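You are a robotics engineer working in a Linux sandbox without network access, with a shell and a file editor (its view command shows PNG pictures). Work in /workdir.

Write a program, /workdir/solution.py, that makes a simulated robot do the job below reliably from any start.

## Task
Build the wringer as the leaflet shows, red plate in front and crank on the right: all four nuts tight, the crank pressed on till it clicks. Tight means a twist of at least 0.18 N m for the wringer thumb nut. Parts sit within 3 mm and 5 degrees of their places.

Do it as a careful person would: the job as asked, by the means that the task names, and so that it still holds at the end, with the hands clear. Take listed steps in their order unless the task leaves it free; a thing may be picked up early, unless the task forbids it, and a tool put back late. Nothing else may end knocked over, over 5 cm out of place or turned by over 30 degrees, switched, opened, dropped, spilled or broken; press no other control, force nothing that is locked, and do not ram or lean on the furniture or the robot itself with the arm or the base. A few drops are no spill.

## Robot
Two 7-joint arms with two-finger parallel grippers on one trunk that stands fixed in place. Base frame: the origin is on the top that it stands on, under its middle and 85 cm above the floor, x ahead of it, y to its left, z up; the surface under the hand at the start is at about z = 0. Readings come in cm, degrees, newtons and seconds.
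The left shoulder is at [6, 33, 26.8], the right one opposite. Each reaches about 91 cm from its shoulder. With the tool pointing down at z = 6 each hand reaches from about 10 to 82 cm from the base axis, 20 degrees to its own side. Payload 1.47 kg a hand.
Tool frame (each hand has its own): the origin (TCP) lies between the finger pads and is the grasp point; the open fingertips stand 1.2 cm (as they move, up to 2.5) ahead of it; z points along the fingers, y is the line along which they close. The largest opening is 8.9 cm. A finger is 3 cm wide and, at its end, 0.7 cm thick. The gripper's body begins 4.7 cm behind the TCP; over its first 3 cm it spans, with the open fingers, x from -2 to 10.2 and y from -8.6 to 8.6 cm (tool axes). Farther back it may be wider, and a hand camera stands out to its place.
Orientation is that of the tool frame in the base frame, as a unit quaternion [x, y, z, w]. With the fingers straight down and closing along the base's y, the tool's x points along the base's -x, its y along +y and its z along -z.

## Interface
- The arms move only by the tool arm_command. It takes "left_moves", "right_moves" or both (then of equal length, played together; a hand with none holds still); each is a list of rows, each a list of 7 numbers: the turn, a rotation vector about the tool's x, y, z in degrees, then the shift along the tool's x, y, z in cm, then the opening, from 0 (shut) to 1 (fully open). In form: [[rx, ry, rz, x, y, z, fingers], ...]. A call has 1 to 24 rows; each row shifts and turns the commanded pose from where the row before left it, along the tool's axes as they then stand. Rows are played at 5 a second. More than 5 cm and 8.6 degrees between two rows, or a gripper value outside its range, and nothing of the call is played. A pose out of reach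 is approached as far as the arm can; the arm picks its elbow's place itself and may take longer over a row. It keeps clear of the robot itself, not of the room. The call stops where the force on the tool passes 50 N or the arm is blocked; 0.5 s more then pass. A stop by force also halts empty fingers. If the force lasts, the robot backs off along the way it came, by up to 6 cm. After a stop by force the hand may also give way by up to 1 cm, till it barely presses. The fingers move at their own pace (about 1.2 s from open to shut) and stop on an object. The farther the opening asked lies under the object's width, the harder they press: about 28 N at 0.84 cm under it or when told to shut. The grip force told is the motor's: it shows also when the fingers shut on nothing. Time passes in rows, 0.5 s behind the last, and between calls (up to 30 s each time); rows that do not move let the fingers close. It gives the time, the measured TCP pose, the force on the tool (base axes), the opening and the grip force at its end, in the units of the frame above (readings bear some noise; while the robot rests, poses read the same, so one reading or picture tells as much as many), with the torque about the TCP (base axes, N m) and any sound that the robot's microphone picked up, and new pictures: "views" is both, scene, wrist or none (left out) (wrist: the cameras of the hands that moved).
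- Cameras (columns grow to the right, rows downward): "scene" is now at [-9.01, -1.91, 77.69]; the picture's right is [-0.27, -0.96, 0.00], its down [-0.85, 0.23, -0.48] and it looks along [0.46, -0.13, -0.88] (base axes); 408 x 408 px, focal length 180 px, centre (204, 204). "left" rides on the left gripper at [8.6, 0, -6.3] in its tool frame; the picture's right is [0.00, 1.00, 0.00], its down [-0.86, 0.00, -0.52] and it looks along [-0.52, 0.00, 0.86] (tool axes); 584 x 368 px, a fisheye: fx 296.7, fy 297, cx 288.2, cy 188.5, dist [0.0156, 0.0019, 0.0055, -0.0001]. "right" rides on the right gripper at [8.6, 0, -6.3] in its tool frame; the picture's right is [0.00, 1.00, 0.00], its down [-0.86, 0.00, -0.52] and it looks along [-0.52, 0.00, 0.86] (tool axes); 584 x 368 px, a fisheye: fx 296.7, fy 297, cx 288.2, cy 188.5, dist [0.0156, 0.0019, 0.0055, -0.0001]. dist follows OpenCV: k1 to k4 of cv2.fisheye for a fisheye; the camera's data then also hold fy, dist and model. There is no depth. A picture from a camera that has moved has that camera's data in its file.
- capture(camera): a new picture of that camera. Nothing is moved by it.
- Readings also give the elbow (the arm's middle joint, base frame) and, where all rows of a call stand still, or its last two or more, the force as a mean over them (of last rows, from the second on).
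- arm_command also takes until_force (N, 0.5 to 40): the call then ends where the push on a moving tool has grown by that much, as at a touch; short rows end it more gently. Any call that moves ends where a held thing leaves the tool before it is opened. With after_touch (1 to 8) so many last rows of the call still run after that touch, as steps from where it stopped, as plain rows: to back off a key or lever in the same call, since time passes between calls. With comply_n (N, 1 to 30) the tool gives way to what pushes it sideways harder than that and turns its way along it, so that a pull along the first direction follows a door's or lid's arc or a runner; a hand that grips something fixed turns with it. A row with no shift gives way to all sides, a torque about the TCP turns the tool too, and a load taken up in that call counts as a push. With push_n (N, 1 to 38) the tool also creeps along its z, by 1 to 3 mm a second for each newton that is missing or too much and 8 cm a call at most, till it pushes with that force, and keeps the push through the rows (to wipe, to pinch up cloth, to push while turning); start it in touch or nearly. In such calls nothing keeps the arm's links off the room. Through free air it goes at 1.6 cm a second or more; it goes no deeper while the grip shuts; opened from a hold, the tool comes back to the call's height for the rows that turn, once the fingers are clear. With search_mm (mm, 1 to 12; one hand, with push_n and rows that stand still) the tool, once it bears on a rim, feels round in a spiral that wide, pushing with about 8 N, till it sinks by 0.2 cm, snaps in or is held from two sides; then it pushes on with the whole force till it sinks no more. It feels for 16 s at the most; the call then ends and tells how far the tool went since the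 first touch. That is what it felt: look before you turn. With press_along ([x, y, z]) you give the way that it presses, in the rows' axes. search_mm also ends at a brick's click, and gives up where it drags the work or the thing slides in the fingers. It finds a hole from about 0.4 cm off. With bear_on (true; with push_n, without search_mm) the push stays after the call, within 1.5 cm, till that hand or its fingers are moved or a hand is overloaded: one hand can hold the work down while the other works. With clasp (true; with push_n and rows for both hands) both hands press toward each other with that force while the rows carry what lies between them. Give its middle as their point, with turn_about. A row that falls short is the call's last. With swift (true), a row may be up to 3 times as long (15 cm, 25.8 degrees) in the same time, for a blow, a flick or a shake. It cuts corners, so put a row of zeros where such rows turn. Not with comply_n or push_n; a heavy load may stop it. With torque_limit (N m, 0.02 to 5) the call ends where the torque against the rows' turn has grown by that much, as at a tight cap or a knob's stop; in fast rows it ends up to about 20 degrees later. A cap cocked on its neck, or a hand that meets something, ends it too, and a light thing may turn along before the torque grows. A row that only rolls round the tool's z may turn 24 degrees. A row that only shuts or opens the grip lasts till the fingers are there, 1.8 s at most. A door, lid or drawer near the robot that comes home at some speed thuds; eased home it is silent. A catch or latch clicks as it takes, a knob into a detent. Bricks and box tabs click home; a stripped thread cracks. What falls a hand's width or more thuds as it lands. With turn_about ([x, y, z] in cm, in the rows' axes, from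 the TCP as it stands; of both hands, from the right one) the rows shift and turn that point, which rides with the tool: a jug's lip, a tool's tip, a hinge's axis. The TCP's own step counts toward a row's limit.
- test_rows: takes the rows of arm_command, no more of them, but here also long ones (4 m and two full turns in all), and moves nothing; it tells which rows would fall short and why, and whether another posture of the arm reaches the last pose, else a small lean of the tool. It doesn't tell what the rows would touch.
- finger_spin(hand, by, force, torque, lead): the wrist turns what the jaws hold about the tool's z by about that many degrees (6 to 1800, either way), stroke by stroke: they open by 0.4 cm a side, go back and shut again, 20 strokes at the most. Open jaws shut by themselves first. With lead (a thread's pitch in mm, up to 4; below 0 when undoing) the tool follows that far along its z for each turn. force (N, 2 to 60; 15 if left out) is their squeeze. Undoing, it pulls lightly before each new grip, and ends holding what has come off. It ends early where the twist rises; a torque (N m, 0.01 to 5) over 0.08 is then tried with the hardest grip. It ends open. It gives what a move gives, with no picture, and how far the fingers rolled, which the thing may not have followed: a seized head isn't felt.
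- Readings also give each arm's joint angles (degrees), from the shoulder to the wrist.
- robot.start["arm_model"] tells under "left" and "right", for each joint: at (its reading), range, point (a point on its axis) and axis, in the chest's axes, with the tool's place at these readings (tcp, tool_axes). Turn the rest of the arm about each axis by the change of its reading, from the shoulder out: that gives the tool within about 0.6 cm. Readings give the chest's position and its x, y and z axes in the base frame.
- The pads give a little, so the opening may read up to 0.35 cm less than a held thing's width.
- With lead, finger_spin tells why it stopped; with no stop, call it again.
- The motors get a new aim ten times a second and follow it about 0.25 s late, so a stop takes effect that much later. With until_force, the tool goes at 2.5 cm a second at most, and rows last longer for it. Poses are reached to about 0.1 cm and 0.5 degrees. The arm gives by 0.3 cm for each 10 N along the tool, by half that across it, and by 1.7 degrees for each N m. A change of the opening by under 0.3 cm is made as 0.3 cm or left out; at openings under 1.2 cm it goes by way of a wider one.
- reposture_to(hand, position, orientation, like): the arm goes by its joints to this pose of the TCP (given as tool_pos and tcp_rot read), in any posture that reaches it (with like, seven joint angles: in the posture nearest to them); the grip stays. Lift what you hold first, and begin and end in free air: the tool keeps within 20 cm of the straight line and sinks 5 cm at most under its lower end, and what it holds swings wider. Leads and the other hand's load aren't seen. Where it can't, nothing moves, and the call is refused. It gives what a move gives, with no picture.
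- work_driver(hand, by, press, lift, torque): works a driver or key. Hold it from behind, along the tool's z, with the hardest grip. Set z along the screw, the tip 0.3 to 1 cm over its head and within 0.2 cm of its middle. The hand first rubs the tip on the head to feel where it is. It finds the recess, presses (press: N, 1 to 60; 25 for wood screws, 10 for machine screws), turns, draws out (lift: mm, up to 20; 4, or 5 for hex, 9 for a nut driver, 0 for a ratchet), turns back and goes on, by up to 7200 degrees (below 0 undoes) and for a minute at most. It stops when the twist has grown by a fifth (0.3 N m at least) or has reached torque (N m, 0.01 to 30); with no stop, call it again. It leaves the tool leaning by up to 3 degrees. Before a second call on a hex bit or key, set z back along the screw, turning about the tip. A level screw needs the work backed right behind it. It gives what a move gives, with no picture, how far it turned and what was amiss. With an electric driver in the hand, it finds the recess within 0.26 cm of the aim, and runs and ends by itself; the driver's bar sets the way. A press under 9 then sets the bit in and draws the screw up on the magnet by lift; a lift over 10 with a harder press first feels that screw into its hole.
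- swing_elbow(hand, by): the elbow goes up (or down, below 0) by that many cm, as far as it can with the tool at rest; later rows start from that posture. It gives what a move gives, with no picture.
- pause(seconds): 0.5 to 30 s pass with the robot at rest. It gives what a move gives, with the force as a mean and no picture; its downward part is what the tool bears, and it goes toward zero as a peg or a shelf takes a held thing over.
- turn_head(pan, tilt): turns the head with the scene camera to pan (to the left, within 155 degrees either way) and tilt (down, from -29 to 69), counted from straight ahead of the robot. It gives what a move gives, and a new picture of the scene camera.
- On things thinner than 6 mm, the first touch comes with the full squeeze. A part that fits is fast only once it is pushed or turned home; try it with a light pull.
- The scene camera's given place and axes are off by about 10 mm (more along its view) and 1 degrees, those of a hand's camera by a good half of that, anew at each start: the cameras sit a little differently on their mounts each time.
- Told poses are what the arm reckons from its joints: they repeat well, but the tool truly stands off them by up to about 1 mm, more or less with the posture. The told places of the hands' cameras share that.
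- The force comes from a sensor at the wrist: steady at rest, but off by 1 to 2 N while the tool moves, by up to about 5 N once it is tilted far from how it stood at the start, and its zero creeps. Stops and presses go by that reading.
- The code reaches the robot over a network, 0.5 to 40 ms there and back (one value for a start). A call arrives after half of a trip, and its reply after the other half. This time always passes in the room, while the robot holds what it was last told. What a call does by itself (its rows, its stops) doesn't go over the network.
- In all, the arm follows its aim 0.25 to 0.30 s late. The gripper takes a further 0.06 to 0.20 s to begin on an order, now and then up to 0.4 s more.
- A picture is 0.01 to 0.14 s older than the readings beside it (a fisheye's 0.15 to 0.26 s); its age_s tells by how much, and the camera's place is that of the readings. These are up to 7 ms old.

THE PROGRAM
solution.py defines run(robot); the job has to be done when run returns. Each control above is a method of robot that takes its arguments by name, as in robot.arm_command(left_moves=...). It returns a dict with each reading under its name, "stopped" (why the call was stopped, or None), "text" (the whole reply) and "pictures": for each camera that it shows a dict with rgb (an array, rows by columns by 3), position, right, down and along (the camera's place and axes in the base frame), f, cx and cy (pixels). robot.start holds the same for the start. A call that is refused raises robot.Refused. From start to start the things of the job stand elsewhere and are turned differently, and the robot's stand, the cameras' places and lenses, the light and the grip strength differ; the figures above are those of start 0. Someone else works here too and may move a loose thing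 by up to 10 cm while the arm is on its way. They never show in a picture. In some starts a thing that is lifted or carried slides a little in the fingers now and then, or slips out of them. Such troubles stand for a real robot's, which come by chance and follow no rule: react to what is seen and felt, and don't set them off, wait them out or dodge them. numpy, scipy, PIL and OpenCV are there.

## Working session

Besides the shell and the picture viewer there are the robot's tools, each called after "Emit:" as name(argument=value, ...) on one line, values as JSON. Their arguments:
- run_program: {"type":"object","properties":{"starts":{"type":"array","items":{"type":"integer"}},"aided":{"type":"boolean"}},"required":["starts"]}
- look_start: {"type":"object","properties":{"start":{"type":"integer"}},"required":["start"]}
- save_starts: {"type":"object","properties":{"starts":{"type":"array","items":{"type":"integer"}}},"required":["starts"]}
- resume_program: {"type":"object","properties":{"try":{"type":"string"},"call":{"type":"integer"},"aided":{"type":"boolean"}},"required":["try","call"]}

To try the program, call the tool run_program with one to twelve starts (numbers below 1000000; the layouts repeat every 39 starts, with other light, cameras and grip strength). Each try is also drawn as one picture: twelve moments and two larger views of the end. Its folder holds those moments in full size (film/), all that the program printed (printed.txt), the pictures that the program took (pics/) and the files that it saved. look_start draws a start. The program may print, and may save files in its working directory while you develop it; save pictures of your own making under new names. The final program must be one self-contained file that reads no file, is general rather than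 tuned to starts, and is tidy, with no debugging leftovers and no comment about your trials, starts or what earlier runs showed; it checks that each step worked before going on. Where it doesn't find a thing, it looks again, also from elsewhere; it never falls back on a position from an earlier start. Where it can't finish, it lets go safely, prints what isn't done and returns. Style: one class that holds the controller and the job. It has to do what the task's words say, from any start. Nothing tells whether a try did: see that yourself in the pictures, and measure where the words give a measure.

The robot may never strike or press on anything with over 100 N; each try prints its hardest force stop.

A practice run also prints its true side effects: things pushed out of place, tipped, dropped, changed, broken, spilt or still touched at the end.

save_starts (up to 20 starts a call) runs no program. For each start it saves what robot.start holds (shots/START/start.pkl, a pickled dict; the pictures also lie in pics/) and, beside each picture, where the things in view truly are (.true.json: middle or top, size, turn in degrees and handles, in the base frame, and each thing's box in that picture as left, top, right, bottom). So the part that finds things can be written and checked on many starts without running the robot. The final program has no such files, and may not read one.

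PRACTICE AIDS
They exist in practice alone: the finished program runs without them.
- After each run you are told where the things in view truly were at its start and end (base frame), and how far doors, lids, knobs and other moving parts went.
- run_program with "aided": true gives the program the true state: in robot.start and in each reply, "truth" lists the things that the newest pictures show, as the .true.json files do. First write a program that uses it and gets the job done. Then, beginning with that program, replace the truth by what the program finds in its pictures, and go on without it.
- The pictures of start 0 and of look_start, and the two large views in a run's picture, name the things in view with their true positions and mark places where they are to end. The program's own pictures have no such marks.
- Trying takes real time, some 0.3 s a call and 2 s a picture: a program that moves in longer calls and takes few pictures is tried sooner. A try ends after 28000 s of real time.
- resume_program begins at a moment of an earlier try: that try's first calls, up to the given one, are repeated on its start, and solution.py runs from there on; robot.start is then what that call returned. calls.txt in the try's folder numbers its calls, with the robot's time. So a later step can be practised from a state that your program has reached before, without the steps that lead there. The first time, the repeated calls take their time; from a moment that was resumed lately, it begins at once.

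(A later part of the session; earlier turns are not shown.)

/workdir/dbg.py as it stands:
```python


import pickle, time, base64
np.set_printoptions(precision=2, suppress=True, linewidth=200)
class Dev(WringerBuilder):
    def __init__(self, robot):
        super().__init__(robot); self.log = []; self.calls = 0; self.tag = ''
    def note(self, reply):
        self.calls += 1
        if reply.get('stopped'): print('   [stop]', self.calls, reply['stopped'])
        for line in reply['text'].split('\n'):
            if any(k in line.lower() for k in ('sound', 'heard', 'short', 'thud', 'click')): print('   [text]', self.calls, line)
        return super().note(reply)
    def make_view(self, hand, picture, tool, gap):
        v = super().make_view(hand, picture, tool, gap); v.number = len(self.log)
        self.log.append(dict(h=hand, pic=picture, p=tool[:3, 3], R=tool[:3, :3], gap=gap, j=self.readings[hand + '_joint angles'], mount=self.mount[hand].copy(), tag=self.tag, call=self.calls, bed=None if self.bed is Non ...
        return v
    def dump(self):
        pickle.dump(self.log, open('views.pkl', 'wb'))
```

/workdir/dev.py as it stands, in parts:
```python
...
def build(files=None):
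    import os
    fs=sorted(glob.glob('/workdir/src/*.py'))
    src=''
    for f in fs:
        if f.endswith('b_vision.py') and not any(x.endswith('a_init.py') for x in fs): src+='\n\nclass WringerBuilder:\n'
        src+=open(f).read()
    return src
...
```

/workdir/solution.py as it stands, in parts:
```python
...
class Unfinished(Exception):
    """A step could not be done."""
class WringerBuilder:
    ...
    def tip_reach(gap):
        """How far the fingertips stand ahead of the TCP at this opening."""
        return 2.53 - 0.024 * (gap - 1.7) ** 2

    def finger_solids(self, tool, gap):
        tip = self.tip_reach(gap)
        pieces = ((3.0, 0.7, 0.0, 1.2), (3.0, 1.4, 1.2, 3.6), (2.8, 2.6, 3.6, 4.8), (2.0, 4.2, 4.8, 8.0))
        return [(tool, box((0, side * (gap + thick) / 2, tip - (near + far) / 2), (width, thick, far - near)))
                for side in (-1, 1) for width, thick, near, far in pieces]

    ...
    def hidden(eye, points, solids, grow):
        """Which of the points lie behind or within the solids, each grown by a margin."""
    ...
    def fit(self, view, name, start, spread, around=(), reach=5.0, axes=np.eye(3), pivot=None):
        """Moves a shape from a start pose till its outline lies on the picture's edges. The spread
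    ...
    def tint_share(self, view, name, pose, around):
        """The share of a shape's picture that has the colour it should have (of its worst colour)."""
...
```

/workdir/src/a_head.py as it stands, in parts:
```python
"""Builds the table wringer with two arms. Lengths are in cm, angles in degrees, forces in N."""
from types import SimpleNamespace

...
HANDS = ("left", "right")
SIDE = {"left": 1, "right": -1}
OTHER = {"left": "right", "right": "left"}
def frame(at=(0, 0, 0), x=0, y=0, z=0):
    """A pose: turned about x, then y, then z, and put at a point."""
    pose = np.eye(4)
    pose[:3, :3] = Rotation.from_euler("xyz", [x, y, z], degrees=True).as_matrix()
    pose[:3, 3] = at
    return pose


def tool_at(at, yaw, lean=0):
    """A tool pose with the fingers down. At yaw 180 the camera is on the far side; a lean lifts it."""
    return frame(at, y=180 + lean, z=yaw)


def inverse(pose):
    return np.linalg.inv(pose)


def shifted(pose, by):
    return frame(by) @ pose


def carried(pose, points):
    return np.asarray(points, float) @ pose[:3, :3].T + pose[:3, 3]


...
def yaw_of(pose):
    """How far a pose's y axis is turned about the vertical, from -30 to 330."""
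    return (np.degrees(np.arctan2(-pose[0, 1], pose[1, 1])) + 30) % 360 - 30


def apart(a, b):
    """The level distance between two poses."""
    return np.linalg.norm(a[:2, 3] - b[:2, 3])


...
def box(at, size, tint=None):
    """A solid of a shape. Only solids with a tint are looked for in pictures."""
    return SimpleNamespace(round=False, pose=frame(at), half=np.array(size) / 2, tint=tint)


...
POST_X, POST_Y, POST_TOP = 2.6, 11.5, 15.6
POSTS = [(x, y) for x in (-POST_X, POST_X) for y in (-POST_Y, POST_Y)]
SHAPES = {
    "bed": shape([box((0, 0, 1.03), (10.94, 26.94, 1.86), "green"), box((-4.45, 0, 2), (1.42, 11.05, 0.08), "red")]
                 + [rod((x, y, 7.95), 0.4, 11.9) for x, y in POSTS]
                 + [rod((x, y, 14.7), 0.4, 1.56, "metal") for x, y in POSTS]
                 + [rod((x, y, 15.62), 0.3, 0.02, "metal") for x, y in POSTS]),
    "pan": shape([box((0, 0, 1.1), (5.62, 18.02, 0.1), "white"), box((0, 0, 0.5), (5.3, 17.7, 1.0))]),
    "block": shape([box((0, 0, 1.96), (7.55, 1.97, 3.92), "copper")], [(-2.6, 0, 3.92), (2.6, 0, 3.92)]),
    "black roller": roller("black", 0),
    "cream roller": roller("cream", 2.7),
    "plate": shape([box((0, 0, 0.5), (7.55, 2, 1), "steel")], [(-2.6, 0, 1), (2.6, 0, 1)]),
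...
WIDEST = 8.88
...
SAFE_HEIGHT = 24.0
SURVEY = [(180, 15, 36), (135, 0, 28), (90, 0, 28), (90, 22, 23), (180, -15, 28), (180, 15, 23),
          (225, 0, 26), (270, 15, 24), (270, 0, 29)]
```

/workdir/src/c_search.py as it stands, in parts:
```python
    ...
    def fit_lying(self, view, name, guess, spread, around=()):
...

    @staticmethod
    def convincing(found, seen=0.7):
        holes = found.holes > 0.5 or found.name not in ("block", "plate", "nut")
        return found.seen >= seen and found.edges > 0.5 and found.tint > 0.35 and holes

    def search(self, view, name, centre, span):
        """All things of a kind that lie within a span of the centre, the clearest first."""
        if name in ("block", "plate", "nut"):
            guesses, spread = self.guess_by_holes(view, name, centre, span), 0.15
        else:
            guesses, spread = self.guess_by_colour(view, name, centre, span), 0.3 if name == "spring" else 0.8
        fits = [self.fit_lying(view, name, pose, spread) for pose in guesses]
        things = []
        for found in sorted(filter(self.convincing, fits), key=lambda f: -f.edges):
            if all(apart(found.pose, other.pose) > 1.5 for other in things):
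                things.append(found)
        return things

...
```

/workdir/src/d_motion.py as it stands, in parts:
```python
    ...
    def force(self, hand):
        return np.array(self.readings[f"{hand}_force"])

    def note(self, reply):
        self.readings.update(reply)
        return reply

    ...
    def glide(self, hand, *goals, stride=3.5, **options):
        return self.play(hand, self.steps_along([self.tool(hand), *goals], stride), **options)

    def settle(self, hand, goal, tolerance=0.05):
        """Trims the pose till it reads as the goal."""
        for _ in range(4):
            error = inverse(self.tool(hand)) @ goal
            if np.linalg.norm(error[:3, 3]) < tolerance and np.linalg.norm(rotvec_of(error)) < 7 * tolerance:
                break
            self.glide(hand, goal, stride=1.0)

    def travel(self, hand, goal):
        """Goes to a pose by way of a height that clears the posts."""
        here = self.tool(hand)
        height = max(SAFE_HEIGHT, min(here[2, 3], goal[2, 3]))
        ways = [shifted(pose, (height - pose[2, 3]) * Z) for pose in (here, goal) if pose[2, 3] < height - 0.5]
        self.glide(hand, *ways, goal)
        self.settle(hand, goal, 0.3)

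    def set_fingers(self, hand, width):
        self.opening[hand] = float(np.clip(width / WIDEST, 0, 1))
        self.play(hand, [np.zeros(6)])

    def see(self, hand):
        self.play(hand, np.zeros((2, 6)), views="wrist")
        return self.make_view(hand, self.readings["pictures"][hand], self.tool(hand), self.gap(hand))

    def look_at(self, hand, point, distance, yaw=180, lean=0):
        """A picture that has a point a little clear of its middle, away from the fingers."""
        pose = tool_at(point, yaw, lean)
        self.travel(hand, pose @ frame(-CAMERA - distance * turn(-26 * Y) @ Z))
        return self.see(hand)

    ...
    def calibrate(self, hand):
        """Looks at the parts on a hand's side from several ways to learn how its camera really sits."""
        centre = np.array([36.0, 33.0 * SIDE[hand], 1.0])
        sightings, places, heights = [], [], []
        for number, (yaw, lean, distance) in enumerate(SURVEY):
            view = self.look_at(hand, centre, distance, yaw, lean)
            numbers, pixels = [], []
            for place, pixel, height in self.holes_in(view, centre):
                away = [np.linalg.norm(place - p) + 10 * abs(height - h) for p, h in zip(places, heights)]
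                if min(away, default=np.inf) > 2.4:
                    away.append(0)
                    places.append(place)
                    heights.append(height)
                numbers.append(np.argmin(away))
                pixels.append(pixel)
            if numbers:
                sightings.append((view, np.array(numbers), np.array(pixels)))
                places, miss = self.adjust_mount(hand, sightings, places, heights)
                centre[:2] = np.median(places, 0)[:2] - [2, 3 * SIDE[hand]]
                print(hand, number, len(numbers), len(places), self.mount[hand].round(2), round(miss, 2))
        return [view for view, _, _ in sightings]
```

```bash
cd /workdir && python - <<'EOF'
s=open('src/c_search.py').read()
s=s.replace('''    def convincing(found, seen=0.7):
        holes = found.holes > 0.5 or found.name not in ("block", "plate", "nut")
        return found.seen >= seen and found.edges > 0.5 and found.tint > 0.35 and holes
''','''    def convincing(found, seen=0.7, edges=0.68):
        holes = found.holes > 0.5 or found.name not in ("block", "plate", "nut")
        return found.seen >= seen and found.edges > edges and found.tint > 0.4 and holes
''')
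s=s.replace('''        fits = [self.fit_lying(view, name, pose, spread) for pose in guesses]
''','''        fits = [self.fit_lying(view, name, pose, spread) for pose in guesses
                if NEAREST < pose[0, 3] < FARTHEST and self.tint_share(view, name, pose, ()) > 0.3]
''')
s=s.replace('''    @staticmethod
    def shape_points(name):''','''    @staticmethod
    @cache
    def shape_points(name):''')
open('src/c_search.py','w').write(s)
s=open('src/a_head.py').read()
s=s.replace("from types import","from functools import cache\nfrom types import")
s+='''NEAREST, FARTHEST = 13.0, 62.0
HOME_JOINTS = [0, -32, 0, 135, 0, 66, 0]


def grip(width, spare, tip, along=0.0, lean=0.0):
    """How a part is held: its width there, the extra opening, and where the fingertips are on it."""
    return SimpleNamespace(width=width, spare=spare, tip=tip, along=along, lean=lean)


GRIPS = {
    "pan": grip(5.6, 1.2, 0.55),
    "block": grip(7.6, 1.0, 2.5),
    "black roller": grip(3.8, 1.2, -1.3),
    "cream roller": grip(3.8, 1.2, -1.3),
    "plate": grip(7.6, 0.8, 0.2),
    "spring": grip(1.65, 1.2, 0.5),
    "bridge": grip(2.8, 1.2, 0.2, 3.0),
    "nut": grip(2.66, 1.2, 0.35),
    "crank": grip(2.1, 1.2, -0.7),
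}
STEPS = ([("pan", (0, 0, 2.0))]
         + [("block", (0, y, 2.0)) for y in (POST_Y, -POST_Y)] + [("black roller", (0, 0, 5.4))]
         + [("block", (0, y, 5.9)) for y in (POST_Y, -POST_Y)] + [("cream roller", (0, 0, 9.3))]
         + [("plate", (0, y, 9.8)) for y in (POST_Y, -POST_Y)]
         + [("spring", (x, y, 10.8)) for x, y in POSTS] + [("bridge", (0, 0, 13.0))]
         + [("nut", (x, y, 13.8)) for x, y in POSTS] + [("crank", (0, -13.9, 9.3))])
'''
open('src/a_head.py','w').write(s)
s=open('src/d_motion.py').read()
s=s.replace('''                print(hand, number, len(numbers), len(places), self.mount[hand].round(2), round(miss, 2))
''','')
s=s.replace("for number, (yaw, lean, distance) in enumerate(SURVEY):","for yaw, lean, distance in SURVEY:")
s=s.replace('''        return [view for view, _, _ in sightings]''','''        print(hand, self.mount[hand].round(2), round(miss, 2))
        return [view for view, _, _ in sightings]''')
s=s.replace('''    def set_fingers(''','''    def go_home(self, hand):
        """Takes an arm to its own side, into a posture with the elbow up."""
        here = self.tool(hand)
        if here[2, 3] < HOME[2] - 2:
            self.glide(hand, shifted(here, (HOME[2] - here[2, 3]) * Z))
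        self.note(self.robot.reposture_to(hand=hand, position=list(HOME * [1, SIDE[hand], 1]),
                                          orientation=[1.0, 0.0, 0.0, 0.0], like=HOME_JOINTS))

    def set_fingers(''')
s=s.replace('''        ways = [shifted(pose, (height - pose[2, 3]) * Z) for pose in (here, goal) if pose[2, 3] < height - 0.5]
        self.glide(hand, *ways, goal)
        self.settle(hand, goal, 0.3)
''','''        ways = [shifted(pose, (height - pose[2, 3]) * Z) for pose in (here, goal) if pose[2, 3] < height - 0.5]
        self.glide(hand, *ways, goal)
        self.settle(hand, goal, 0.3)
''')
s+='''
    def take_stock(self, views, name, most):
        """The things of a kind that the pictures agree on best."""
        groups = []
        for view in views:
            centre = view.eye - view.axes[:, 2] * view.eye[2] / view.axes[2, 2]
            for found in self.search(view, name, centre, 26):
                group = next((g for g in groups if apart(g[0].pose, found.pose) < 0.8), None)
                group.append(found) if group else groups.append([found])
        groups.sort(key=lambda group: -sum(found.edges - 0.6 for found in group))
        return [max(group, key=lambda found: found.edges) for group in groups[:most] if len(group) > 1]

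    def survey(self):
        for hand in HANDS:
            self.go_home(hand)
        views = [view for hand in HANDS for view in self.calibrate(hand)[::2]]
        for hand in HANDS:
            self.go_home(hand)
        views += [self.look_at("right", (34, -10, 2), 33, yaw, 15) for yaw in (180, 110)]
        self.bed, = self.take_stock(views[-2:], "bed", 1)
        self.go_home("right")
        for name in GRIPS:
            self.loose += self.take_stock(views[:-2], name, sum(part == name for part, _ in STEPS))
'''
open('src/d_motion.py','w').write(s)
s=open('src/a_head.py').read()
s=s.replace("HOME_JOINTS","HOME = np.array([40.0, 33.0, 32.0])\nHOME_JOINTS")
open('src/a_head.py','w').write(s)
EOF
cat > src/e_job.py <<'EOF'

    # ---------------------------------------------------------------- picking up

    def assembly(self):
        """The bed and what has been built on it."""
        return [self.bed] + [SimpleNamespace(name=name, pose=self.bed.pose @ seat) for name, seat in self.built]

    def grip_pose(self, name, yaw):
        """The tool's pose in a part's own frame."""
        hold = GRIPS[name]
        return tool_at((0, 0, hold.tip), yaw, hold.lean) @ frame((hold.along, 0, -self.tip_reach(hold.width)))

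    def hand_solids(self, tool, gap):
        body = [box((0, 0, -6.2), (5.8, 10.4, 3)), box((0, 0, -14), (8, 10.4, 12.6)), box((7, 0, -8), (8.2, 2.8, 4)),
                box((0, 0, -5.5), (2.4, 12 + 0.55 * gap, 5))]
        return self.finger_solids(tool, gap) + [(tool, solid) for solid in body]

    def clearance(self, tool, gap, things):
        """How much room the hand has on its way down to a pose, up to 1 cm."""
        points = np.concatenate([carried(thing.pose, self.shape_points(thing.name)) for thing in things])
        points = points[np.linalg.norm(points[:, :2] - tool[:2, 3], axis=1) < 16]
        solids = self.hand_solids(tool, gap)
        return next((room for room in (1.0, 0.6, 0.3, 0.1)
                     if not self.hidden(tool[:3, 3] - 1e4 * Z, points, solids, room).any()), 0.0)

    def choose_grip(self, thing, yaw):
        """The pose of the thing, among those that look alike, and the grip on it that suit best."""
        name, hold = thing.name, GRIPS[thing.name]
        alike = [frame(z=z) for z in (0, 180)]
        if name in ("spring", "nut"):
            alike = [frame(z=z - yaw_of(thing.pose)) for z in range(0, 360, 15)]
        if "roller" in name:
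            alike = [frame(y=y, z=z) for y in (0, -12, 12, -22, 22) for z in (0, 180)[:1 + (name == "black roller")]]
        others = self.assembly() + [other for other in self.loose if other is not thing]

        def cost(choice):
            tool = choice[0] @ choice[1]
            off = abs(yaw_of(tool) - 180)
            room = self.clearance(tool, hold.width + hold.spare, others)
            return off / 90 + 100 * (off > 115) + 8 * (1 + choice[0][2, 2] * -1) - 4 * room + 20 * (room == 0)

        yaws = (yaw, 360 - yaw) if name == "cream roller" else (yaw,)
        return min(((thing.pose @ same, self.grip_pose(name, y)) for same in alike for y in yaws), key=cost)

    def fetch(self, name, side, yaw):
        hold = GRIPS[name]
        thing = max((t for t in self.loose if t.name == name),
                    key=lambda t: 100 * np.sign((t.pose[1, 3] - self.bed.pose[1, 3]) * side) - t.pose[0, 3])
        hand = "left" if thing.pose[1, 3] > self.bed.pose[1, 3] else "right"
        if self.tool(OTHER[hand])[1, 3] * SIDE[OTHER[hand]] < 25:
            self.go_home(OTHER[hand])
        pose, grip_pose = self.choose_grip(thing, yaw)
        self.opening[hand] = min(1.0, (hold.width + hold.spare) / WIDEST)
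        large = name in ("pan", "bridge", "black roller", "cream roller")
        self.travel(hand, shifted(pose @ grip_pose, (14 if large else 7) * Z))
        view = self.see(hand)
        found = self.fit_lying(view, name, thing.pose, 0.3)
        self.say("found", found, found.pose[:3, 3] - thing.pose[:3, 3])
        thing.pose = found.pose
        pose, grip_pose = self.choose_grip(thing, yaw)
        goal = pose @ grip_pose
        self.settle(hand, shifted(goal, (self.tool(hand)[2, 3] - goal[2, 3]) * Z), 0.1)
        self.glide(hand, shifted(goal, 0.6 * Z), stride=0.4, until_force=4)
        self.settle(hand, shifted(goal, 0.6 * Z))
        self.glide(hand, goal, stride=0.15, until_force=4)
        empty = self.force(hand)
        self.set_fingers(hand, 0)
        held = SimpleNamespace(name=name, hand=hand, pose=inverse(self.tool(hand)) @ pose)
        held.pose[1, 3] = 0
        gap = self.gap(hand)
        self.loose.remove(thing)
        self.glide(hand, shifted(self.tool(hand), 3 * Z), stride=1.0)
        view = self.see(hand)
        self.say("gripped", None, hand, gap, self.gap(hand), self.force(hand) - empty, self.readings[hand + "_wrist_torque"])
        self.fit_held(view, held)
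        return held

    def fit_held(self, view, held):
        found = self.fit(view, held.name, view.tool @ held.pose, [0.15, 0.06, 0.1, 0.3, 1.0, 0.3], (),
                         view.tool[:3, :3], view.tool[:3, 3])
        self.say("in hand", found)
        held.seen = inverse(view.tool) @ found.pose
        return found

    # ---------------------------------------------------------------- putting in place

    def fit_bed(self, view, around=()):
        found = self.fit(view, "bed", self.bed.pose, [0.2, 0.2, 0.03, 0.05, 0.05, 0.6], [*self.assembly()[1:], *around])
        self.say("bed", found)
        self.bed.pose = found.pose

    def aim(self, held, seat, height):
        """Holds the part over its seat and looks at both. Gives the tool's pose for the seated part."""
        goal = self.bed.pose @ seat @ inverse(held.seen)
        self.travel(held.hand, shifted(goal, (height - seat[2, 3]) * Z))
        view = self.see(held.hand)
        self.fit_bed(view, [self.fit_held(view, held)])
        return self.bed.pose @ seat @ inverse(held.seen)

    def install(self, name, place):
        seat = frame(place)
        side = np.sign(place[1])
        held = self.fetch(name, side, 270 if side > 0 else 90)
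        hand = held.hand
        goal = self.aim(held, seat, POST_TOP + 3)
        raised = lambda height: shifted(goal, (height - place[2]) * Z)
        report = lambda what, ok: self.say(what, None, ok, self.tool(hand)[:3, 3] - goal[:3, 3], self.force(hand), self.readings[hand + "_wrist_torque"])
        if len(SHAPES[name].holes):
            self.glide(hand, raised(POST_TOP + 0.5))
            self.settle(hand, raised(POST_TOP + 0.5))
            report("over", True)
            if name == "nut":
                report("touch", self.glide(hand, raised(POST_TOP - 1.0), stride=0.1, until_force=4))
                self.see(hand)
                for _ in range(3):
                    reply = self.note(self.robot.finger_spin(hand=hand, by=1800, force=15, torque=0.25, lead=1.25))
                    print(reply["text"][:400])
                    report("spun", True)
                self.see(hand)
                raise Unfinished("nut")
            ok = self.glide(hand, raised(POST_TOP - 1.0), stride=0.12, until_force=8)
            report("enter", ok)
            if not ok:
                self.see(hand)
                raise Unfinished(name)
        lowest = max(0.0, POST_TOP - 4.4 - goal[2, 3]) if name == "block" else 0.0
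        report("slide", self.glide(hand, shifted(goal, (lowest + 0.5 * (lowest == 0)) * Z), stride=0.45, until_force=10))
        if not lowest:
            if not len(SHAPES[name].holes):
                self.settle(hand, shifted(goal, 0.5 * Z))
            report("seat", self.glide(hand, shifted(goal, -0.4 * Z), stride=0.08, until_force=4))
        self.set_fingers(hand, GRIPS[name].width + GRIPS[name].spare)
        self.glide(hand, shifted(self.tool(hand), (SAFE_HEIGHT - 3 - self.tool(hand)[2, 3]) * Z))
        view = self.see(hand)
        self.fit_bed(view, [SimpleNamespace(name=name, pose=self.bed.pose @ seat)])
        self.say("placed", self.fit(view, name, self.bed.pose @ seat, [0.1, 0.1, 0.2, 1, 1, 1], self.assembly()))
        self.built.append((name, seat))
EOF
cat >> dbg.py <<'EOF'
    def say(self, what, found=None, *more):
        text = '' if found is None else f'{found.change} e{found.edges:.2f} h{found.holes:.2f} t{found.tint:.2f} s{found.seen:.2f}'
        print(f' [{self.calls}|v{len(self.log) - 1}] {what}', text, *[np.round(x, 2) if not isinstance(x, (str, bool)) else x for x in more])
        if found is not None and hasattr(found, 'debug'): self.log[-1].setdefault('fits', []).append((what, found.name, found.pose, found.debug))
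    KEEP = ('opening', 'mount', 'balance', 'bed', 'loose', 'built', 'calls')
    def save(self, tag):
        slim = lambda t: SimpleNamespace(name=t.name, pose=t.pose)
        d = {k: getattr(self, k) for k in self.KEEP}; d['bed'] = slim(self.bed); d['loose'] = [slim(t) for t in self.loose]
        pickle.dump(d, open(f'state_{tag}.pkl', 'wb'))
    def restore(self):
        if 'STATE' in globals(): self.__dict__.update(pickle.loads(base64.b64decode(STATE))); return True
EOF
cat > x2.py <<'EOF'
def run(robot):
    w = Dev(robot); t0 = time.time()
    try:
        if not w.restore():
            w.survey(); print(len(w.loose), 'parts', w.bed.pose[:3, 3], time.time() - t0)
        for k, (name, place) in enumerate(STEPS):
            if k < len(w.built): continue
            w.save(k); print(f'== {k} {name} {place} call {w.calls} t {w.readings["time"]} real {time.time() - t0:.0f}')
            w.install(name, place)
    except Unfinished as e:
        print('unfinished', e)
    finally:
        w.dump()
EOF
cat > mk.py <<'EOF'
# mk.py runfile [state.pkl]
import sys,dev,base64,pickle
s=dev.build()+open('dbg.py').read()+open(sys.argv[1]).read()
if len(sys.argv)>2:
    b=open(sys.argv[2],'rb').read(); s+='\nSTATE=%r\n'%base64.b64encode(b); print('call',pickle.loads(b)['calls'])
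open('solution.py','w').write(s)
EOF
python mk.py x2.py && python -c "import solution"; python --version
```

```text
Python 3.13.15
```

Emit:
run_program(starts=[12])

```text
start 12: the program crashed; ended at 175 s after 75 calls; force stops 0; side effects: wr block10 is still touched; picture: runs/009_start12/film.png
truly, at the start (base frame, cm): wringer bed middle [32.5, -13.3, 7.8], turned -88.0 degrees; bearing block middle [49.0, 25.7, 2.4], turned 0.0 degrees; blue spring middle [31.5, 23.0, 1.5], turned -90.0 degrees; bearing block middle [43.5, 25.7, 2.4], turned 0.0 degrees; blue spring middle [31.5, 28.2, 1.5], turned -90.0 degrees; pressure plate middle [37.7, 25.7, 0.9], turned 0.0 degrees; black roller middle [36.5, 7.5, 2.5], turned -90.0 degrees; bearing block middle [48.5, -57.7, 2.4], turned -1.0 degrees; blue spring middle [31.0, -54.7, 1.5], turned -91.0 degrees; bearing block middle [43.0, -57.6, 2.4], turned -1.0 degrees; blue spring middle [31.0, -59.9, 1.5], turned -91.0 degrees; pressure plate middle [37.2, -57.5, 0.9], turned -1.0 degrees; cream roller middle [37.0, -39.3, 2.5], turned -91.0 degrees; white drip pan middle [42.6, -47.6, 1.0], turned -1.0 degrees; wringer bridge middle [36.5, 15.7, 1.6], turned 0.0 degrees; wringer thumb nut middle [25.0, 22.7, 1.1], turned -90.0 degrees
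truly, at the end (base frame, cm): wringer bed middle [32.5, -13.3, 7.8], turned -88.0 degrees; bearing block middle [49.0, 25.7, 2.4], turned 0.0 degrees; blue spring middle [31.5, 23.0, 1.5], turned -90.0 degrees; bearing block middle [43.5, 25.7, 2.4], turned 0.0 degrees; blue spring middle [31.5, 28.2, 1.5], turned -90.0 degrees; pressure plate middle [37.7, 25.7, 0.9], turned 0.0 degrees; black roller middle [36.5, 7.5, 2.5], turned -90.0 degrees; bearing block middle [48.5, -57.7, 2.4], turned -1.0 degrees; blue spring middle [31.0, -54.7, 1.5], turned -91.0 degrees; bearing block middle [43.0, -57.6, 2.4], turned -1.0 degrees; blue spring middle [31.0, -59.9, 1.5], turned -91.0 degrees; pressure plate middle [37.2, -57.5, 0.9], turned -1.0 degrees; cream roller middle [37.0, -39.3, 2.5], turned -91.0 degrees; white drip pan middle [32.5, -13.4, 2.7], turned -88.0 degrees; wringer bridge middle [36.5, 15.7, 1.6], turned 0.0 degrees; wringer thumb nut middle [25.0, 22.7, 1.1], turned -90.0 degrees
left [-0.21  0.05 -0.62  0.35 -0.47  0.09  0.03] 0.1
right [ 0.18  0.15  0.24  0.24  0.07 -0.68  0.14] 0.08
19 parts [ 32.41 -13.34   0.  ] 112.09351801872253
== 0 pan (0, 0, 2.0) call 49 t 102.0 real 112
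 [51|v20] found [-0.    0.   -0.    0.    0.01 -0.  ] e0.95 h0.00 t1.00 s1.00 [-0.03  0.01 -0.  ]
 [58|v21] gripped  right 5.59 5.59 [ 0.1  0.1 -0.8] [-0.08  0.05 -0.01]
 [58|v21] in hand [-0.05  0.    0.04 -0.1  -0.13  0.11] e0.93 h0.00 t0.88 s0.83
 [60|v22] in hand [-0.01  0.03  0.03 -0.08 -0.12  0.11] e0.93 h0.00 t0.79 s0.83
 [60|v22] bed [-0.01 -0.   -0.    0.   -0.   -0.03] e0.93 h0.00 t0.00 s0.02
 [62|v22] slide  True [0.01 0.02 0.63] [ 0.3  0.6 -1.1] [-0.08  0.06  0.  ]
   [stop] 64 stopped in row 8 (right hand): the force on the tool changed by as much as was asked; the commanded pose now lies on the row's line, as far along as the tool got
 [64|v22] seat  False [0.02 0.03 0.07] [ 0.2  0.5 -1.1] [-0.07  0.05  0.  ]
 [67|v23] bed [ 0.    0.05 -0.   -0.01  0.   -0.  ] e0.90 h0.00 t0.81 s0.72
 [67|v23] placed [ 0.01 -0.08  0.06 -0.22 -0.05  0.05] e0.96 h0.00 t1.00 s1.00
== 1 block (0, 11.5, 2.0) call 67 t 159.1 real 163
 [71|v24] found [-0.    0.    0.    0.01  0.03  0.  ] e0.97 h1.00 t0.97 s1.00 [0.02 0.01 0.  ]
Traceback (most recent call last):
  File "solution.py", line 862, in run
    w.install(name, place)
    ~~~~~~~~~^^^^^^^^^^^^^
  File "solution.py", line 789, in install
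    held = self.fetch(name, side, 270 if side > 0 else 90)
  File "solution.py", line 757, in fetch
    self.loose.remove(thing)
    ~~~~~~~~~~~~~~~~~^^^^^^^
ValueError: The truth value of an array with more than one element is ambiguous. Use a.any() or a.all()
```

```bash
cd /workdir && sed -i 's/        self.loose.remove(thing)/        self.loose = [other for other in self.loose if other is not thing]/' src/e_job.py && python mk.py x2.py runs/009_start12/state_1.pkl && sed -n '60,72p' runs/009_start12/calls.txt | cut -c1-200
```

```text
call 67
60 144.1 s arm_command
61 149.6 s arm_command
62 152.5 s arm_command
63 153.3 s arm_command
64 155.4 s arm_command
65 156.6 s arm_command
66 158.1 s arm_command
67 159.1 s arm_command
68 160.6 s arm_command
69 163.4 s reposture_to
70 165.6 s arm_command
71 166.5 s arm_command
72 170.5 s arm_command
```

Emit:
resume_program(try="runs/009_start12", call=67)

```text
start 12: the program ran to its end; ended at 647 s after 289 calls; force stops 0; side effects: wr bridge is still touched; picture: runs/010_start12/film.png
truly, at the start (base frame, cm): wringer bed middle [32.5, -13.3, 7.8], turned -88.0 degrees; bearing block middle [49.0, 25.7, 2.4], turned 0.0 degrees; blue spring middle [31.5, 23.0, 1.5], turned -90.0 degrees; bearing block middle [43.5, 25.7, 2.4], turned 0.0 degrees; blue spring middle [31.5, 28.2, 1.5], turned -90.0 degrees; pressure plate middle [37.7, 25.7, 0.9], turned 0.0 degrees; black roller middle [36.5, 7.5, 2.5], turned -90.0 degrees; bearing block middle [48.5, -57.7, 2.4], turned -1.0 degrees; blue spring middle [31.0, -54.7, 1.5], turned -91.0 degrees; bearing block middle [43.0, -57.6, 2.4], turned -1.0 degrees; blue spring middle [31.0, -59.9, 1.5], turned -91.0 degrees; pressure plate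 middle [37.2, -57.5, 0.9], turned -1.0 degrees; cream roller middle [37.0, -39.3, 2.5], turned -91.0 degrees; white drip pan middle [42.6, -47.6, 1.0], turned -1.0 degrees; wringer bridge middle [36.5, 15.7, 1.6], turned 0.0 degrees; wringer thumb nut middle [25.0, 22.7, 1.1], turned -90.0 degrees
truly, at the end (base frame, cm): wringer bed middle [32.5, -13.3, 7.8], turned -88.0 degrees; bearing block middle [32.2, -1.8, 8.0], turned 92.0 degrees; blue spring middle [29.5, -1.9, 12.0], turned 1.0 degrees; bearing block middle [32.1, -1.8, 4.1], turned 92.0 degrees; blue spring middle [34.8, -1.8, 12.0], turned 2.0 degrees; pressure plate middle [32.2, -1.9, 10.4], turned 92.0 degrees; black roller middle [32.4, -13.2, 5.4], turned -178.0 degrees; bearing block middle [32.9, -24.8, 8.0], turned -88.0 degrees; blue spring middle [35.4, -24.8, 12.0], turned -179.0 degrees; bearing block middle [32.8, -24.9, 4.1], turned -88.0 degrees; blue spring middle [30.2, -24.9, 12.0], turned -178.0 degrees; pressure plate middle [32.8, -24.9, 10.4], turned -88.0 degrees; cream roller middle [32.6, -14.6, 9.3], turned -178.0 degrees; white drip pan middle [32.5, -13.4, 2.7], turned -88.0 degrees; wringer bridge middle [32.6, -13.3, 16.1], turned -88.0 degrees; wringer thumb nut middle [25.0, 22.7, 1.1], turned -90.0 degrees
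 0.  ]
 [311|v42] enter  True [0.06 0.01 3.79] [ 1.2  0.8 -0.3] [-0.12  0.19  0.  ]
 [312|v42] slide  True [0.02 0.02 0.45] [ 1.3  0.6 -0.1] [-0.09  0.2   0.  ]
   [stop] 313 stopped in row 7 (right hand): the force on the tool changed by as much as was asked; the commanded pose now lies on the row's line, as far along as the tool got
 [313|v42] seat  False [-0.   -0.01  0.05] [1.  0.7 0.3] [-0.1   0.18  0.  ]
 [316|v43] bed [ 0.   -0.    0.03 -0.   -0.01 -0.01] e0.90 h0.00 t0.43 s0.60
 [316|v43] placed [-0.   -0.04 -0.03  0.65 -0.43 -0.  ] e0.82 h0.64 t1.00 s0.87
== 12 spring (2.6, 11.5, 10.8) call 316 t 577.9 real 511
 [320|v44] found [-0.   -0.    0.   -0.01 -0.   -0.  ] e0.90 h0.81 t1.00 s1.00 [ 0.02 -0.    0.  ]
 [325|v45] gripped  left 1.63 1.63 [-0.3 -0.3 -0.4] [ 0.03 -0.03  0.  ]
 [325|v45] in hand [-0.06  0.03  0.1  -0.01 -0.63  0.  ] e0.68 h0.79 t0.95 s0.56
 [327|v46] in hand [ 0.11 -0.12 -0.02 -0.01 -0.79 -0.  ] e0.76 h0.64 t0.98 s0.75
 [327|v46] bed [-0.08 -0.09 -0.   -0.01 -0.01 -0.2 ] e0.75 h0.00 t0.53 s0.60
 [328|v46] over  True [ 0.02 -0.01  5.27] [-0.1  0.2 -0.8] [-0.02 -0.03  0.01]
 [329|v46] enter  True [0.01 0.01 3.8 ] [ 0.   0.2 -0.5] [-0.03 -0.02  0.  ]
 [330|v46] slide  True [-0.01  0.03  0.5 ] [-0.3  0.  -0.5] [-0.01 -0.07  0.  ]
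   [stop] 331 stopped in row 11 (left hand): the force on the tool changed by as much as was asked; the commanded pose now lies on the row's line, as far along as the tool got
 [331|v46] seat  False [0.06 0.   0.1 ] [-0.2  0.2  0.1] [-0.01 -0.02  0.  ]
 [334|v47] bed [-0.03  0.02  0.    0.01 -0.   -0.13] e0.72 h0.00 t0.27 s0.57
 [334|v47] placed [ 0.06  0.03 -0.07 -0.58  0.24  0.  ] e0.79 h0.64 t1.00 s0.88
== 13 bridge (0, 0, 13.0) call 334 t 612.1 real 553
 [336|v48] found [ 0.   -0.    0.   -0.    0.03  0.  ] e0.94 h1.00 t0.95 s1.00 [ 0.09 -0.02  0.  ]
 [347|v49] gripped  left 2.81 2.81 [ 0.2  0.6 -4.7] [-0.07 -0.13 -0.01]
 [347|v49] in hand [ 0.03 -0.06 -0.06 -0.13  0.45 -0.13] e0.77 h0.48 t0.88 s0.51
 [349|v50] in hand [ 0.08  0.09 -0.1  -0.03  0.26 -0.19] e0.71 h0.39 t0.86 s0.53
 [349|v50] bed [ 0.05 -0.03  0.02  0.   -0.    0.15] e0.73 h0.00 t0.53 s0.40
 [354|v50] over  True [-0.09  0.02  3.14] [ 0.2  0.4 -5.4] [-0.18  0.04  0.  ]
   [stop] 355 stopped in row 13 (left hand): the force on the tool changed by as much as was asked; the commanded pose now lies on the row's line, as far along as the tool got
 [355|v50] enter  False [ 0.01 -0.01  1.76] [ 0.1 -1.  -5.7] [-0.17  0.    0.03]
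unfinished bridge
```

```bash
cd /workdir && grep -v '\[stop\]' runs/010_start12/printed.txt | head -112 | cut -c1-130; grep -i -c 'thud\|sound' runs/010_start12/printed.txt
```

```text
== 1 block (0, 11.5, 2.0) call 67 t 159.1 real 0
 [71|v0] found [-0.    0.    0.    0.    0.02 -0.  ] e0.95 h1.00 t0.94 s1.00 [-0. -0.  0.]
 [80|v1] gripped  left 7.6 7.6 [ 0.   0.1 -3.1] [-0.03  0.    0.  ]
 [80|v1] in hand [ 0.04  0.   -0.08 -0.04 -0.78  0.05] e0.85 h1.00 t0.99 s0.80
 [82|v2] in hand [ 0.13 -0.09 -0.04 -0.05 -0.58  0.04] e0.90 h1.00 t0.96 s0.88
 [82|v2] bed [-0.07 -0.11  0.01  0.01 -0.01 -0.2 ] e0.86 h0.00 t0.31 s0.50
 [84|v2] over  True [ 0.04 -0.01 14.11] [ 0.   0.3 -3.1] [-0.05 -0.01  0.  ]
 [85|v2] enter  True [ 0.02 -0.01 12.56] [ 0.2  0.2 -3.2] [-0.04  0.02  0.  ]
 [86|v2] slide  True [-0.02 -0.05  4.93] [ 0.7  0.3 -3.3] [-0.04  0.09  0.  ]
 [89|v3] bed [ 0.02  0.02  0.02  0.04 -0.02  0.01] e0.87 h0.00 t0.64 s0.77
 [89|v3] placed [-0.03  0.08  0.16 -0.53  0.18  0.08] e0.98 h1.00 t0.90 s0.89
== 2 block (0, -11.5, 2.0) call 89 t 196.2 real 39
 [93|v4] found [-0.   -0.   -0.   -0.    0.04  0.01] e0.97 h1.00 t0.99 s1.00 [-0.02 -0.02 -0.  ]
 [102|v5] gripped  right 7.6 7.6 [-0.2 -0.1 -3.1] [-0.04  0.08 -0.01]
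 [102|v5] in hand [ 0.01  0.01 -0.04  0.07 -1.47  0.02] e0.86 h0.94 t0.97 s0.81
 [104|v6] in hand [ 0.06  0.04 -0.05  0.04 -1.23  0.02] e0.80 h0.86 t0.95 s0.81
 [104|v6] bed [ 0.06  0.11 -0.01  0.03  0.03  0.23] e0.86 h0.00 t0.00 s0.52
 [105|v6] over  True [-0.01 -0.   14.14] [ 0.5  0.3 -3.1] [-0.04  0.09  0.  ]
 [106|v6] enter  True [-0.01 -0.03 12.5 ] [ 0.7  0.5 -3.3] [-0.07  0.11  0.  ]
 [107|v6] slide  True [ 0.02 -0.04  5.04] [ 0.5  0.4 -3.3] [-0.05  0.08  0.01]
 [110|v7] bed [-0.   -0.    0.    0.01  0.01  0.03] e0.89 h0.00 t0.42 s0.74
 [110|v7] placed [-0.01 -0.09  0.02  0.18 -0.15  0.16] e1.00 h1.00 t0.98 s0.89
== 3 black roller (0, 0, 5.4) call 110 t 233.7 real 82
 [114|v8] found [ 0.   -0.   -0.   -0.   -0.03 -0.  ] e0.88 h0.00 t0.38 s0.85 [ 0.13 -0.05 -0.  ]
 [123|v9] gripped  left 3.76 3.76 [ 0.   0.  -4.5] [-0.07  0.04 -0.01]
 [123|v9] in hand [-0.05  0.   -0.04 -0.   -0.03 -0.04] e0.83 h0.00 t0.27 s0.43
 [125|v10] in hand [ 0.05  0.08 -0.02 -0.04 -0.01  0.06] e0.77 h0.00 t0.16 s0.47
 [125|v10] bed [-0.05 -0.05  0.    0.    0.   -0.52] e0.89 h0.00 t0.00 s0.05
 [127|v10] slide  True [-0.01 -0.1   0.46] [ 0.3  0.6 -4.4] [-0.09  0.04  0.  ]
 [132|v10] seat  False [-0.04  0.01  0.07] [ 0.2  1.  -3.4] [-0.21  0.03 -0.01]
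 [135|v11] bed [-0.04 -0.04  0.03 -0.    0.    0.25] e0.85 h0.00 t0.70 s0.69
 [135|v11] placed [-0.03  0.06 -0.13  1.06  0.03  0.03] e0.74 h0.00 t0.62 s0.84
== 4 block (0, 11.5, 5.9) call 135 t 278.6 real 131
 [137|v12] found [-0.   -0.    0.   -0.    0.04  0.  ] e0.96 h1.00 t0.95 s1.00 [-0.02  0.    0.  ]
 [146|v13] gripped  left 7.6 7.6 [ 0.1 -0.4 -3.2] [-0.05  0.07  0.  ]
 [146|v13] in hand [-0.01  0.01 -0.05 -0.12 -0.97  0.09] e0.88 h0.98 t0.96 s0.81
 [148|v14] in hand [ 0.1  -0.11 -0.03 -0.07 -0.53  0.14] e0.91 h1.00 t0.96 s0.90
 [148|v14] bed [-0.01  0.01 -0.    0.01 -0.01  0.03] e0.79 h0.00 t0.45 s0.52
 [153|v14] over  True [ 0.05  0.01 10.17] [ 0.1  0.5 -3. ] [-0.08  0.01  0.01]
 [154|v14] enter  True [0.05 0.02 8.7 ] [ 0.3 -0.4 -3.4] [-0.08  0.02  0.03]
 [155|v14] slide  True [-0.03 -0.01  1.06] [ 0.3 -0.2 -3.3] [-0.08  0.04 -0.01]
 [158|v15] bed [ 0.    0.01 -0.01  0.01 -0.02  0.03] e0.85 h0.00 t0.57 s0.73
 [158|v15] placed [ 0.03 -0.05  0.1  -1.26  0.04  0.72] e0.91 h1.00 t0.94 s0.89
== 5 block (0, -11.5, 5.9) call 158 t 315.6 real 177
 [162|v16] found [-0.   -0.   -0.    0.01  0.05 -0.01] e0.98 h1.00 t1.00 s1.00 [ 0.   -0.02 -0.  ]
 [171|v17] gripped  right 7.6 7.6 [ 0.1  0.  -3.1] [-0.08  0.12  0.  ]
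 [171|v17] in hand [ 0.02 -0.   -0.03  0.   -1.23  0.11] e0.91 h0.94 t0.99 s0.80
 [173|v18] in hand [ 0.07  0.02 -0.03 -0.13 -0.86  0.14] e0.81 h0.86 t0.98 s0.80
 [173|v18] bed [ 0.08  0.06 -0.01  0.04  0.02  0.23] e0.88 h0.00 t0.00 s0.54
 [178|v18] over  True [-0.06  0.   10.18] [ 0.8  0.4 -3.2] [-0.06  0.13  0.  ]
 [179|v18] enter  True [-0.02  0.01  8.74] [ 0.6  0.4 -3.4] [-0.05  0.1   0.  ]
 [180|v18] slide  True [-0.07  0.02  1.08] [ 1.8  0.4 -3.8] [-0.05  0.07  0.  ]
 [183|v19] bed [ 0.01  0.06 -0.    0.03  0.02 -0.03] e0.89 h0.00 t0.36 s0.73
 [183|v19] placed [-0.06  0.04  0.05  0.7  -0.19 -0.12] e0.96 h1.00 t1.00 s0.89
== 6 cream roller (0, 0, 9.3) call 183 t 356.7 real 228
 [185|v20] found [ 0.    0.   -0.   -0.   -0.03 -0.  ] e0.85 h0.00 t0.99 s0.77 [ 0.08 -0.03 -0.  ]
 [193|v21] gripped  right 3.76 3.76 [-0.1  0.2 -4.4] [-0.08  0.09  0.  ]
 [193|v21] in hand [-0.06  0.   -0.06 -0.   -0.02 -0.03] e0.86 h0.00 t0.36 s0.43
 [195|v22] in hand [ 0.    0.01 -0.06 -0.   -0.06 -0.02] e0.86 h0.00 t0.63 s0.42
 [195|v22] bed [ 0.13 -0.05 -0.   -0.   -0.01  0.21] e0.70 h0.00 t0.00 s0.19
 [196|v22] slide  True [-0.03 -0.04  0.38] [ 0.   0.3 -4.5] [-0.09  0.11 -0.02]
 [199|v22] seat  False [0.01 0.04 0.11] [ 0.7  0.6 -4.3] [-0.01  0.13 -0.03]
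 [202|v23] bed [-0.14 -0.04 -0.01 -0.01  0.02 -0.3 ] e0.90 h0.00 t0.81 s0.68
 [202|v23] placed [ 0.12  0.03  0.21 -1.47 -0.05  0.39] e0.88 h0.00 t1.00 s0.68
== 7 plate (0, 11.5, 9.8) call 202 t 392.6 real 277
 [206|v24] found [ 0. -0.  0. -0. -0. -0.] e0.79 h1.00 t1.00 s1.00 [ 0.01 -0.02  0.  ]
 [215|v25] gripped  left 7.6 7.6 [ 0.2 -0.2 -1.2] [-0.01  0.08 -0.01]
 [215|v25] in hand [-0.   -0.01 -0.09 -0.06 -0.41  0.04] e0.96 h1.00 t1.00 s0.79
 [217|v26] in hand [ 0.11 -0.08 -0.05  0.08 -0.75 -0.03] e0.87 h0.98 t1.00 s0.81
 [217|v26] bed [-0.07 -0.03  0.   -0.   -0.02 -0.17] e0.84 h0.00 t0.31 s0.59
 [218|v26] over  True [-0.01 -0.05  6.29] [ 0.6  0.4 -1.3] [-0.07  0.07  0.  ]
 [219|v26] enter  True [0.   0.08 4.88] [ 0.3  0.  -1.2] [-0.08  0.   -0.01]
 [220|v26] slide  True [-0.03 -0.02  0.51] [ 0.5 -0.1 -1.4] [0.02 0.05 0.01]
 [221|v26] seat  False [ 0.03 -0.08  0.14] [0.1 0.6 0. ] [-0.04  0.02  0.  ]
 [224|v27] bed [-0.01  0.03 -0.    0.01 -0.02 -0.  ] e0.85 h0.00 t0.51 s0.70
 [224|v27] placed [ 0.04 -0.01  0.17 -0.76  0.11  0.12] e0.94 h0.95 t1.00 s0.89
== 8 plate (0, -11.5, 9.8) call 224 t 430.1 real 331
 [228|v28] found [-0. -0.  0. -0.  0.  0.] e0.93 h1.00 t1.00 s1.00 [-0.06 -0.    0.  ]
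 [234|v29] gripped  right 7.6 7.6 [-0.1  0.1 -1.4] [-0.1   0.14  0.  ]
 [234|v29] in hand [-0.1   0.01  0.13 -0.11 -1.8   0.12] e0.83 h0.81 t1.00 s0.81
 [236|v30] in hand [-0.1   0.02  0.15 -0.06 -0.26  0.02] e0.79 h0.74 t0.94 s0.81
 [236|v30] bed [0.07 0.08 0.   0.01 0.02 0.27] e0.87 h0.00 t0.04 s0.59
 [240|v30] over  True [-0.01  0.05  6.29] [ 1.   0.6 -1.2] [-0.09  0.16  0.  ]
 [241|v30] enter  True [0.05 0.08 4.94] [0.6 4.3 0.3] [-0.01  0.18 -0.1 ]
 [242|v30] slide  False [0.09 0.05 3.95] [ 0.9  4.4 -0.1] [-0.04  0.15 -0.09]
 [243|v30] seat  False [0.09 0.05 3.95] [1.  1.2 0.3] [-0.11  0.2  -0.01]
 [246|v31] bed [ 0.01  0.02  0.01  0.    0.01 -0.02] e0.87 h0.00 t0.33 s0.71
 [246|v31] placed [-0.03 -0.04  0.05  0.09 -0.2   0.33] e0.99 h1.00 t0.99 s0.89
== 9 spring (-2.6, -11.5, 10.8) call 246 t 466.7 real 384
 [248|v32] found [-0.  0.  0. -0. -0. -0.] e0.86 h0.75 t1.00 s1.00 [-0.09  0.05  0.  ]
 [254|v33] gripped  right 1.63 1.63 [ 0.1  0.  -0.5] [-0.11  0.17  0.  ]
 [254|v33] in hand [ 0.08 -0.05 -0.06 -0.02 -0.61  0.  ] e0.62 h0.50 t1.00 s0.58
 [256|v34] in hand [ 0.12  0.03 -0.04 -0.09 -0.84 -0.  ] e0.80 h0.70 t0.95 s0.58
 [256|v34] bed [-0.02 -0.03  0.    0.02  0.02  0.05] e0.89 h0.00 t0.00 s0.54
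 [261|v34] over  True [ 0.01 -0.08  5.29] [ 1.1  0.7 -0.5] [-0.11  0.18  0.  ]
 [262|v34] enter  True [-0.04  0.03  3.87] [ 0.9  0.4 -0.3] [-0.11  0.15  0.01]
 [263|v34] slide  True [0.03 0.03 0.52] [ 1.   0.5 -0.2] [-0.1   0.17  0.  ]
 [264|v34] seat  False [0.03 0.01 0.14] [0.8 0.6 0.4] [-0.1   0.16  0.01]
 [267|v35] bed [ 0.01 -0.01  0.01  0.    0.02 -0.03] e0.91 h0.00 t0.26 s0.68
 [267|v35] placed [ 0.01 -0.03 -0.06  0.26 -0.33 -0.  ] e0.72 h0.73 t0.99 s0.87
== 10 spring (-2.6, 11.5, 10.8) call 267 t 501.7 real 424
 [271|v36] found [ 0.   -0.    0.   -0.01 -0.   -0.  ] e0.92 h0.88 t1.00 s1.00 [0.03 0.   0.  ]
 [280|v37] gripped  left 1.63 1.63 [-0.1 -0.1 -0.3] [-0.04  0.    0.  ]
 [280|v37] in hand [-0.01  0.01  0.04  0.   -0.87  0.  ] e0.67 h0.48 t0.97 s0.57
 [282|v38] in hand [ 0.08 -0.11  0.07  0.11 -1.08 -0.  ] e0.79 h0.71 t1.00 s0.75
 [282|v38] bed [-0.06 -0.03 -0.01 -0.01 -0.01 -0.22] e0.77 h0.00 t0.21 s0.60
 [284|v38] over  True [-0.01  0.    5.3 ] [ 0.   0.  -0.9] [-0.01 -0.02 -0.01]
 [285|v38] enter  True [ 0.05 -0.05  3.77] [-1.3 -2.5 -0.1] [-0.07  0.02  0.  ]
 [286|v38] slide  False [ 0.01 -0.05  2.97] [-0.1 -0.9 -0.4] [-0.03  0.01  0.  ]
 [287|v38] seat  False [ 0.04 -0.05  2.97] [-0.4 -0.7 -0.4] [-0.08  0.    0.  ]
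 [290|v39] bed [ 0.01 -0.06 -0.01 -0.01 -0.    0.05] e0.78 h0.00 t0.58 s0.68
 [290|v39] placed [-0.2  -0.09  0.24  0.25 -0.52 -0.  ] e0.28 h0.51 t0.15 s0.81
0
```

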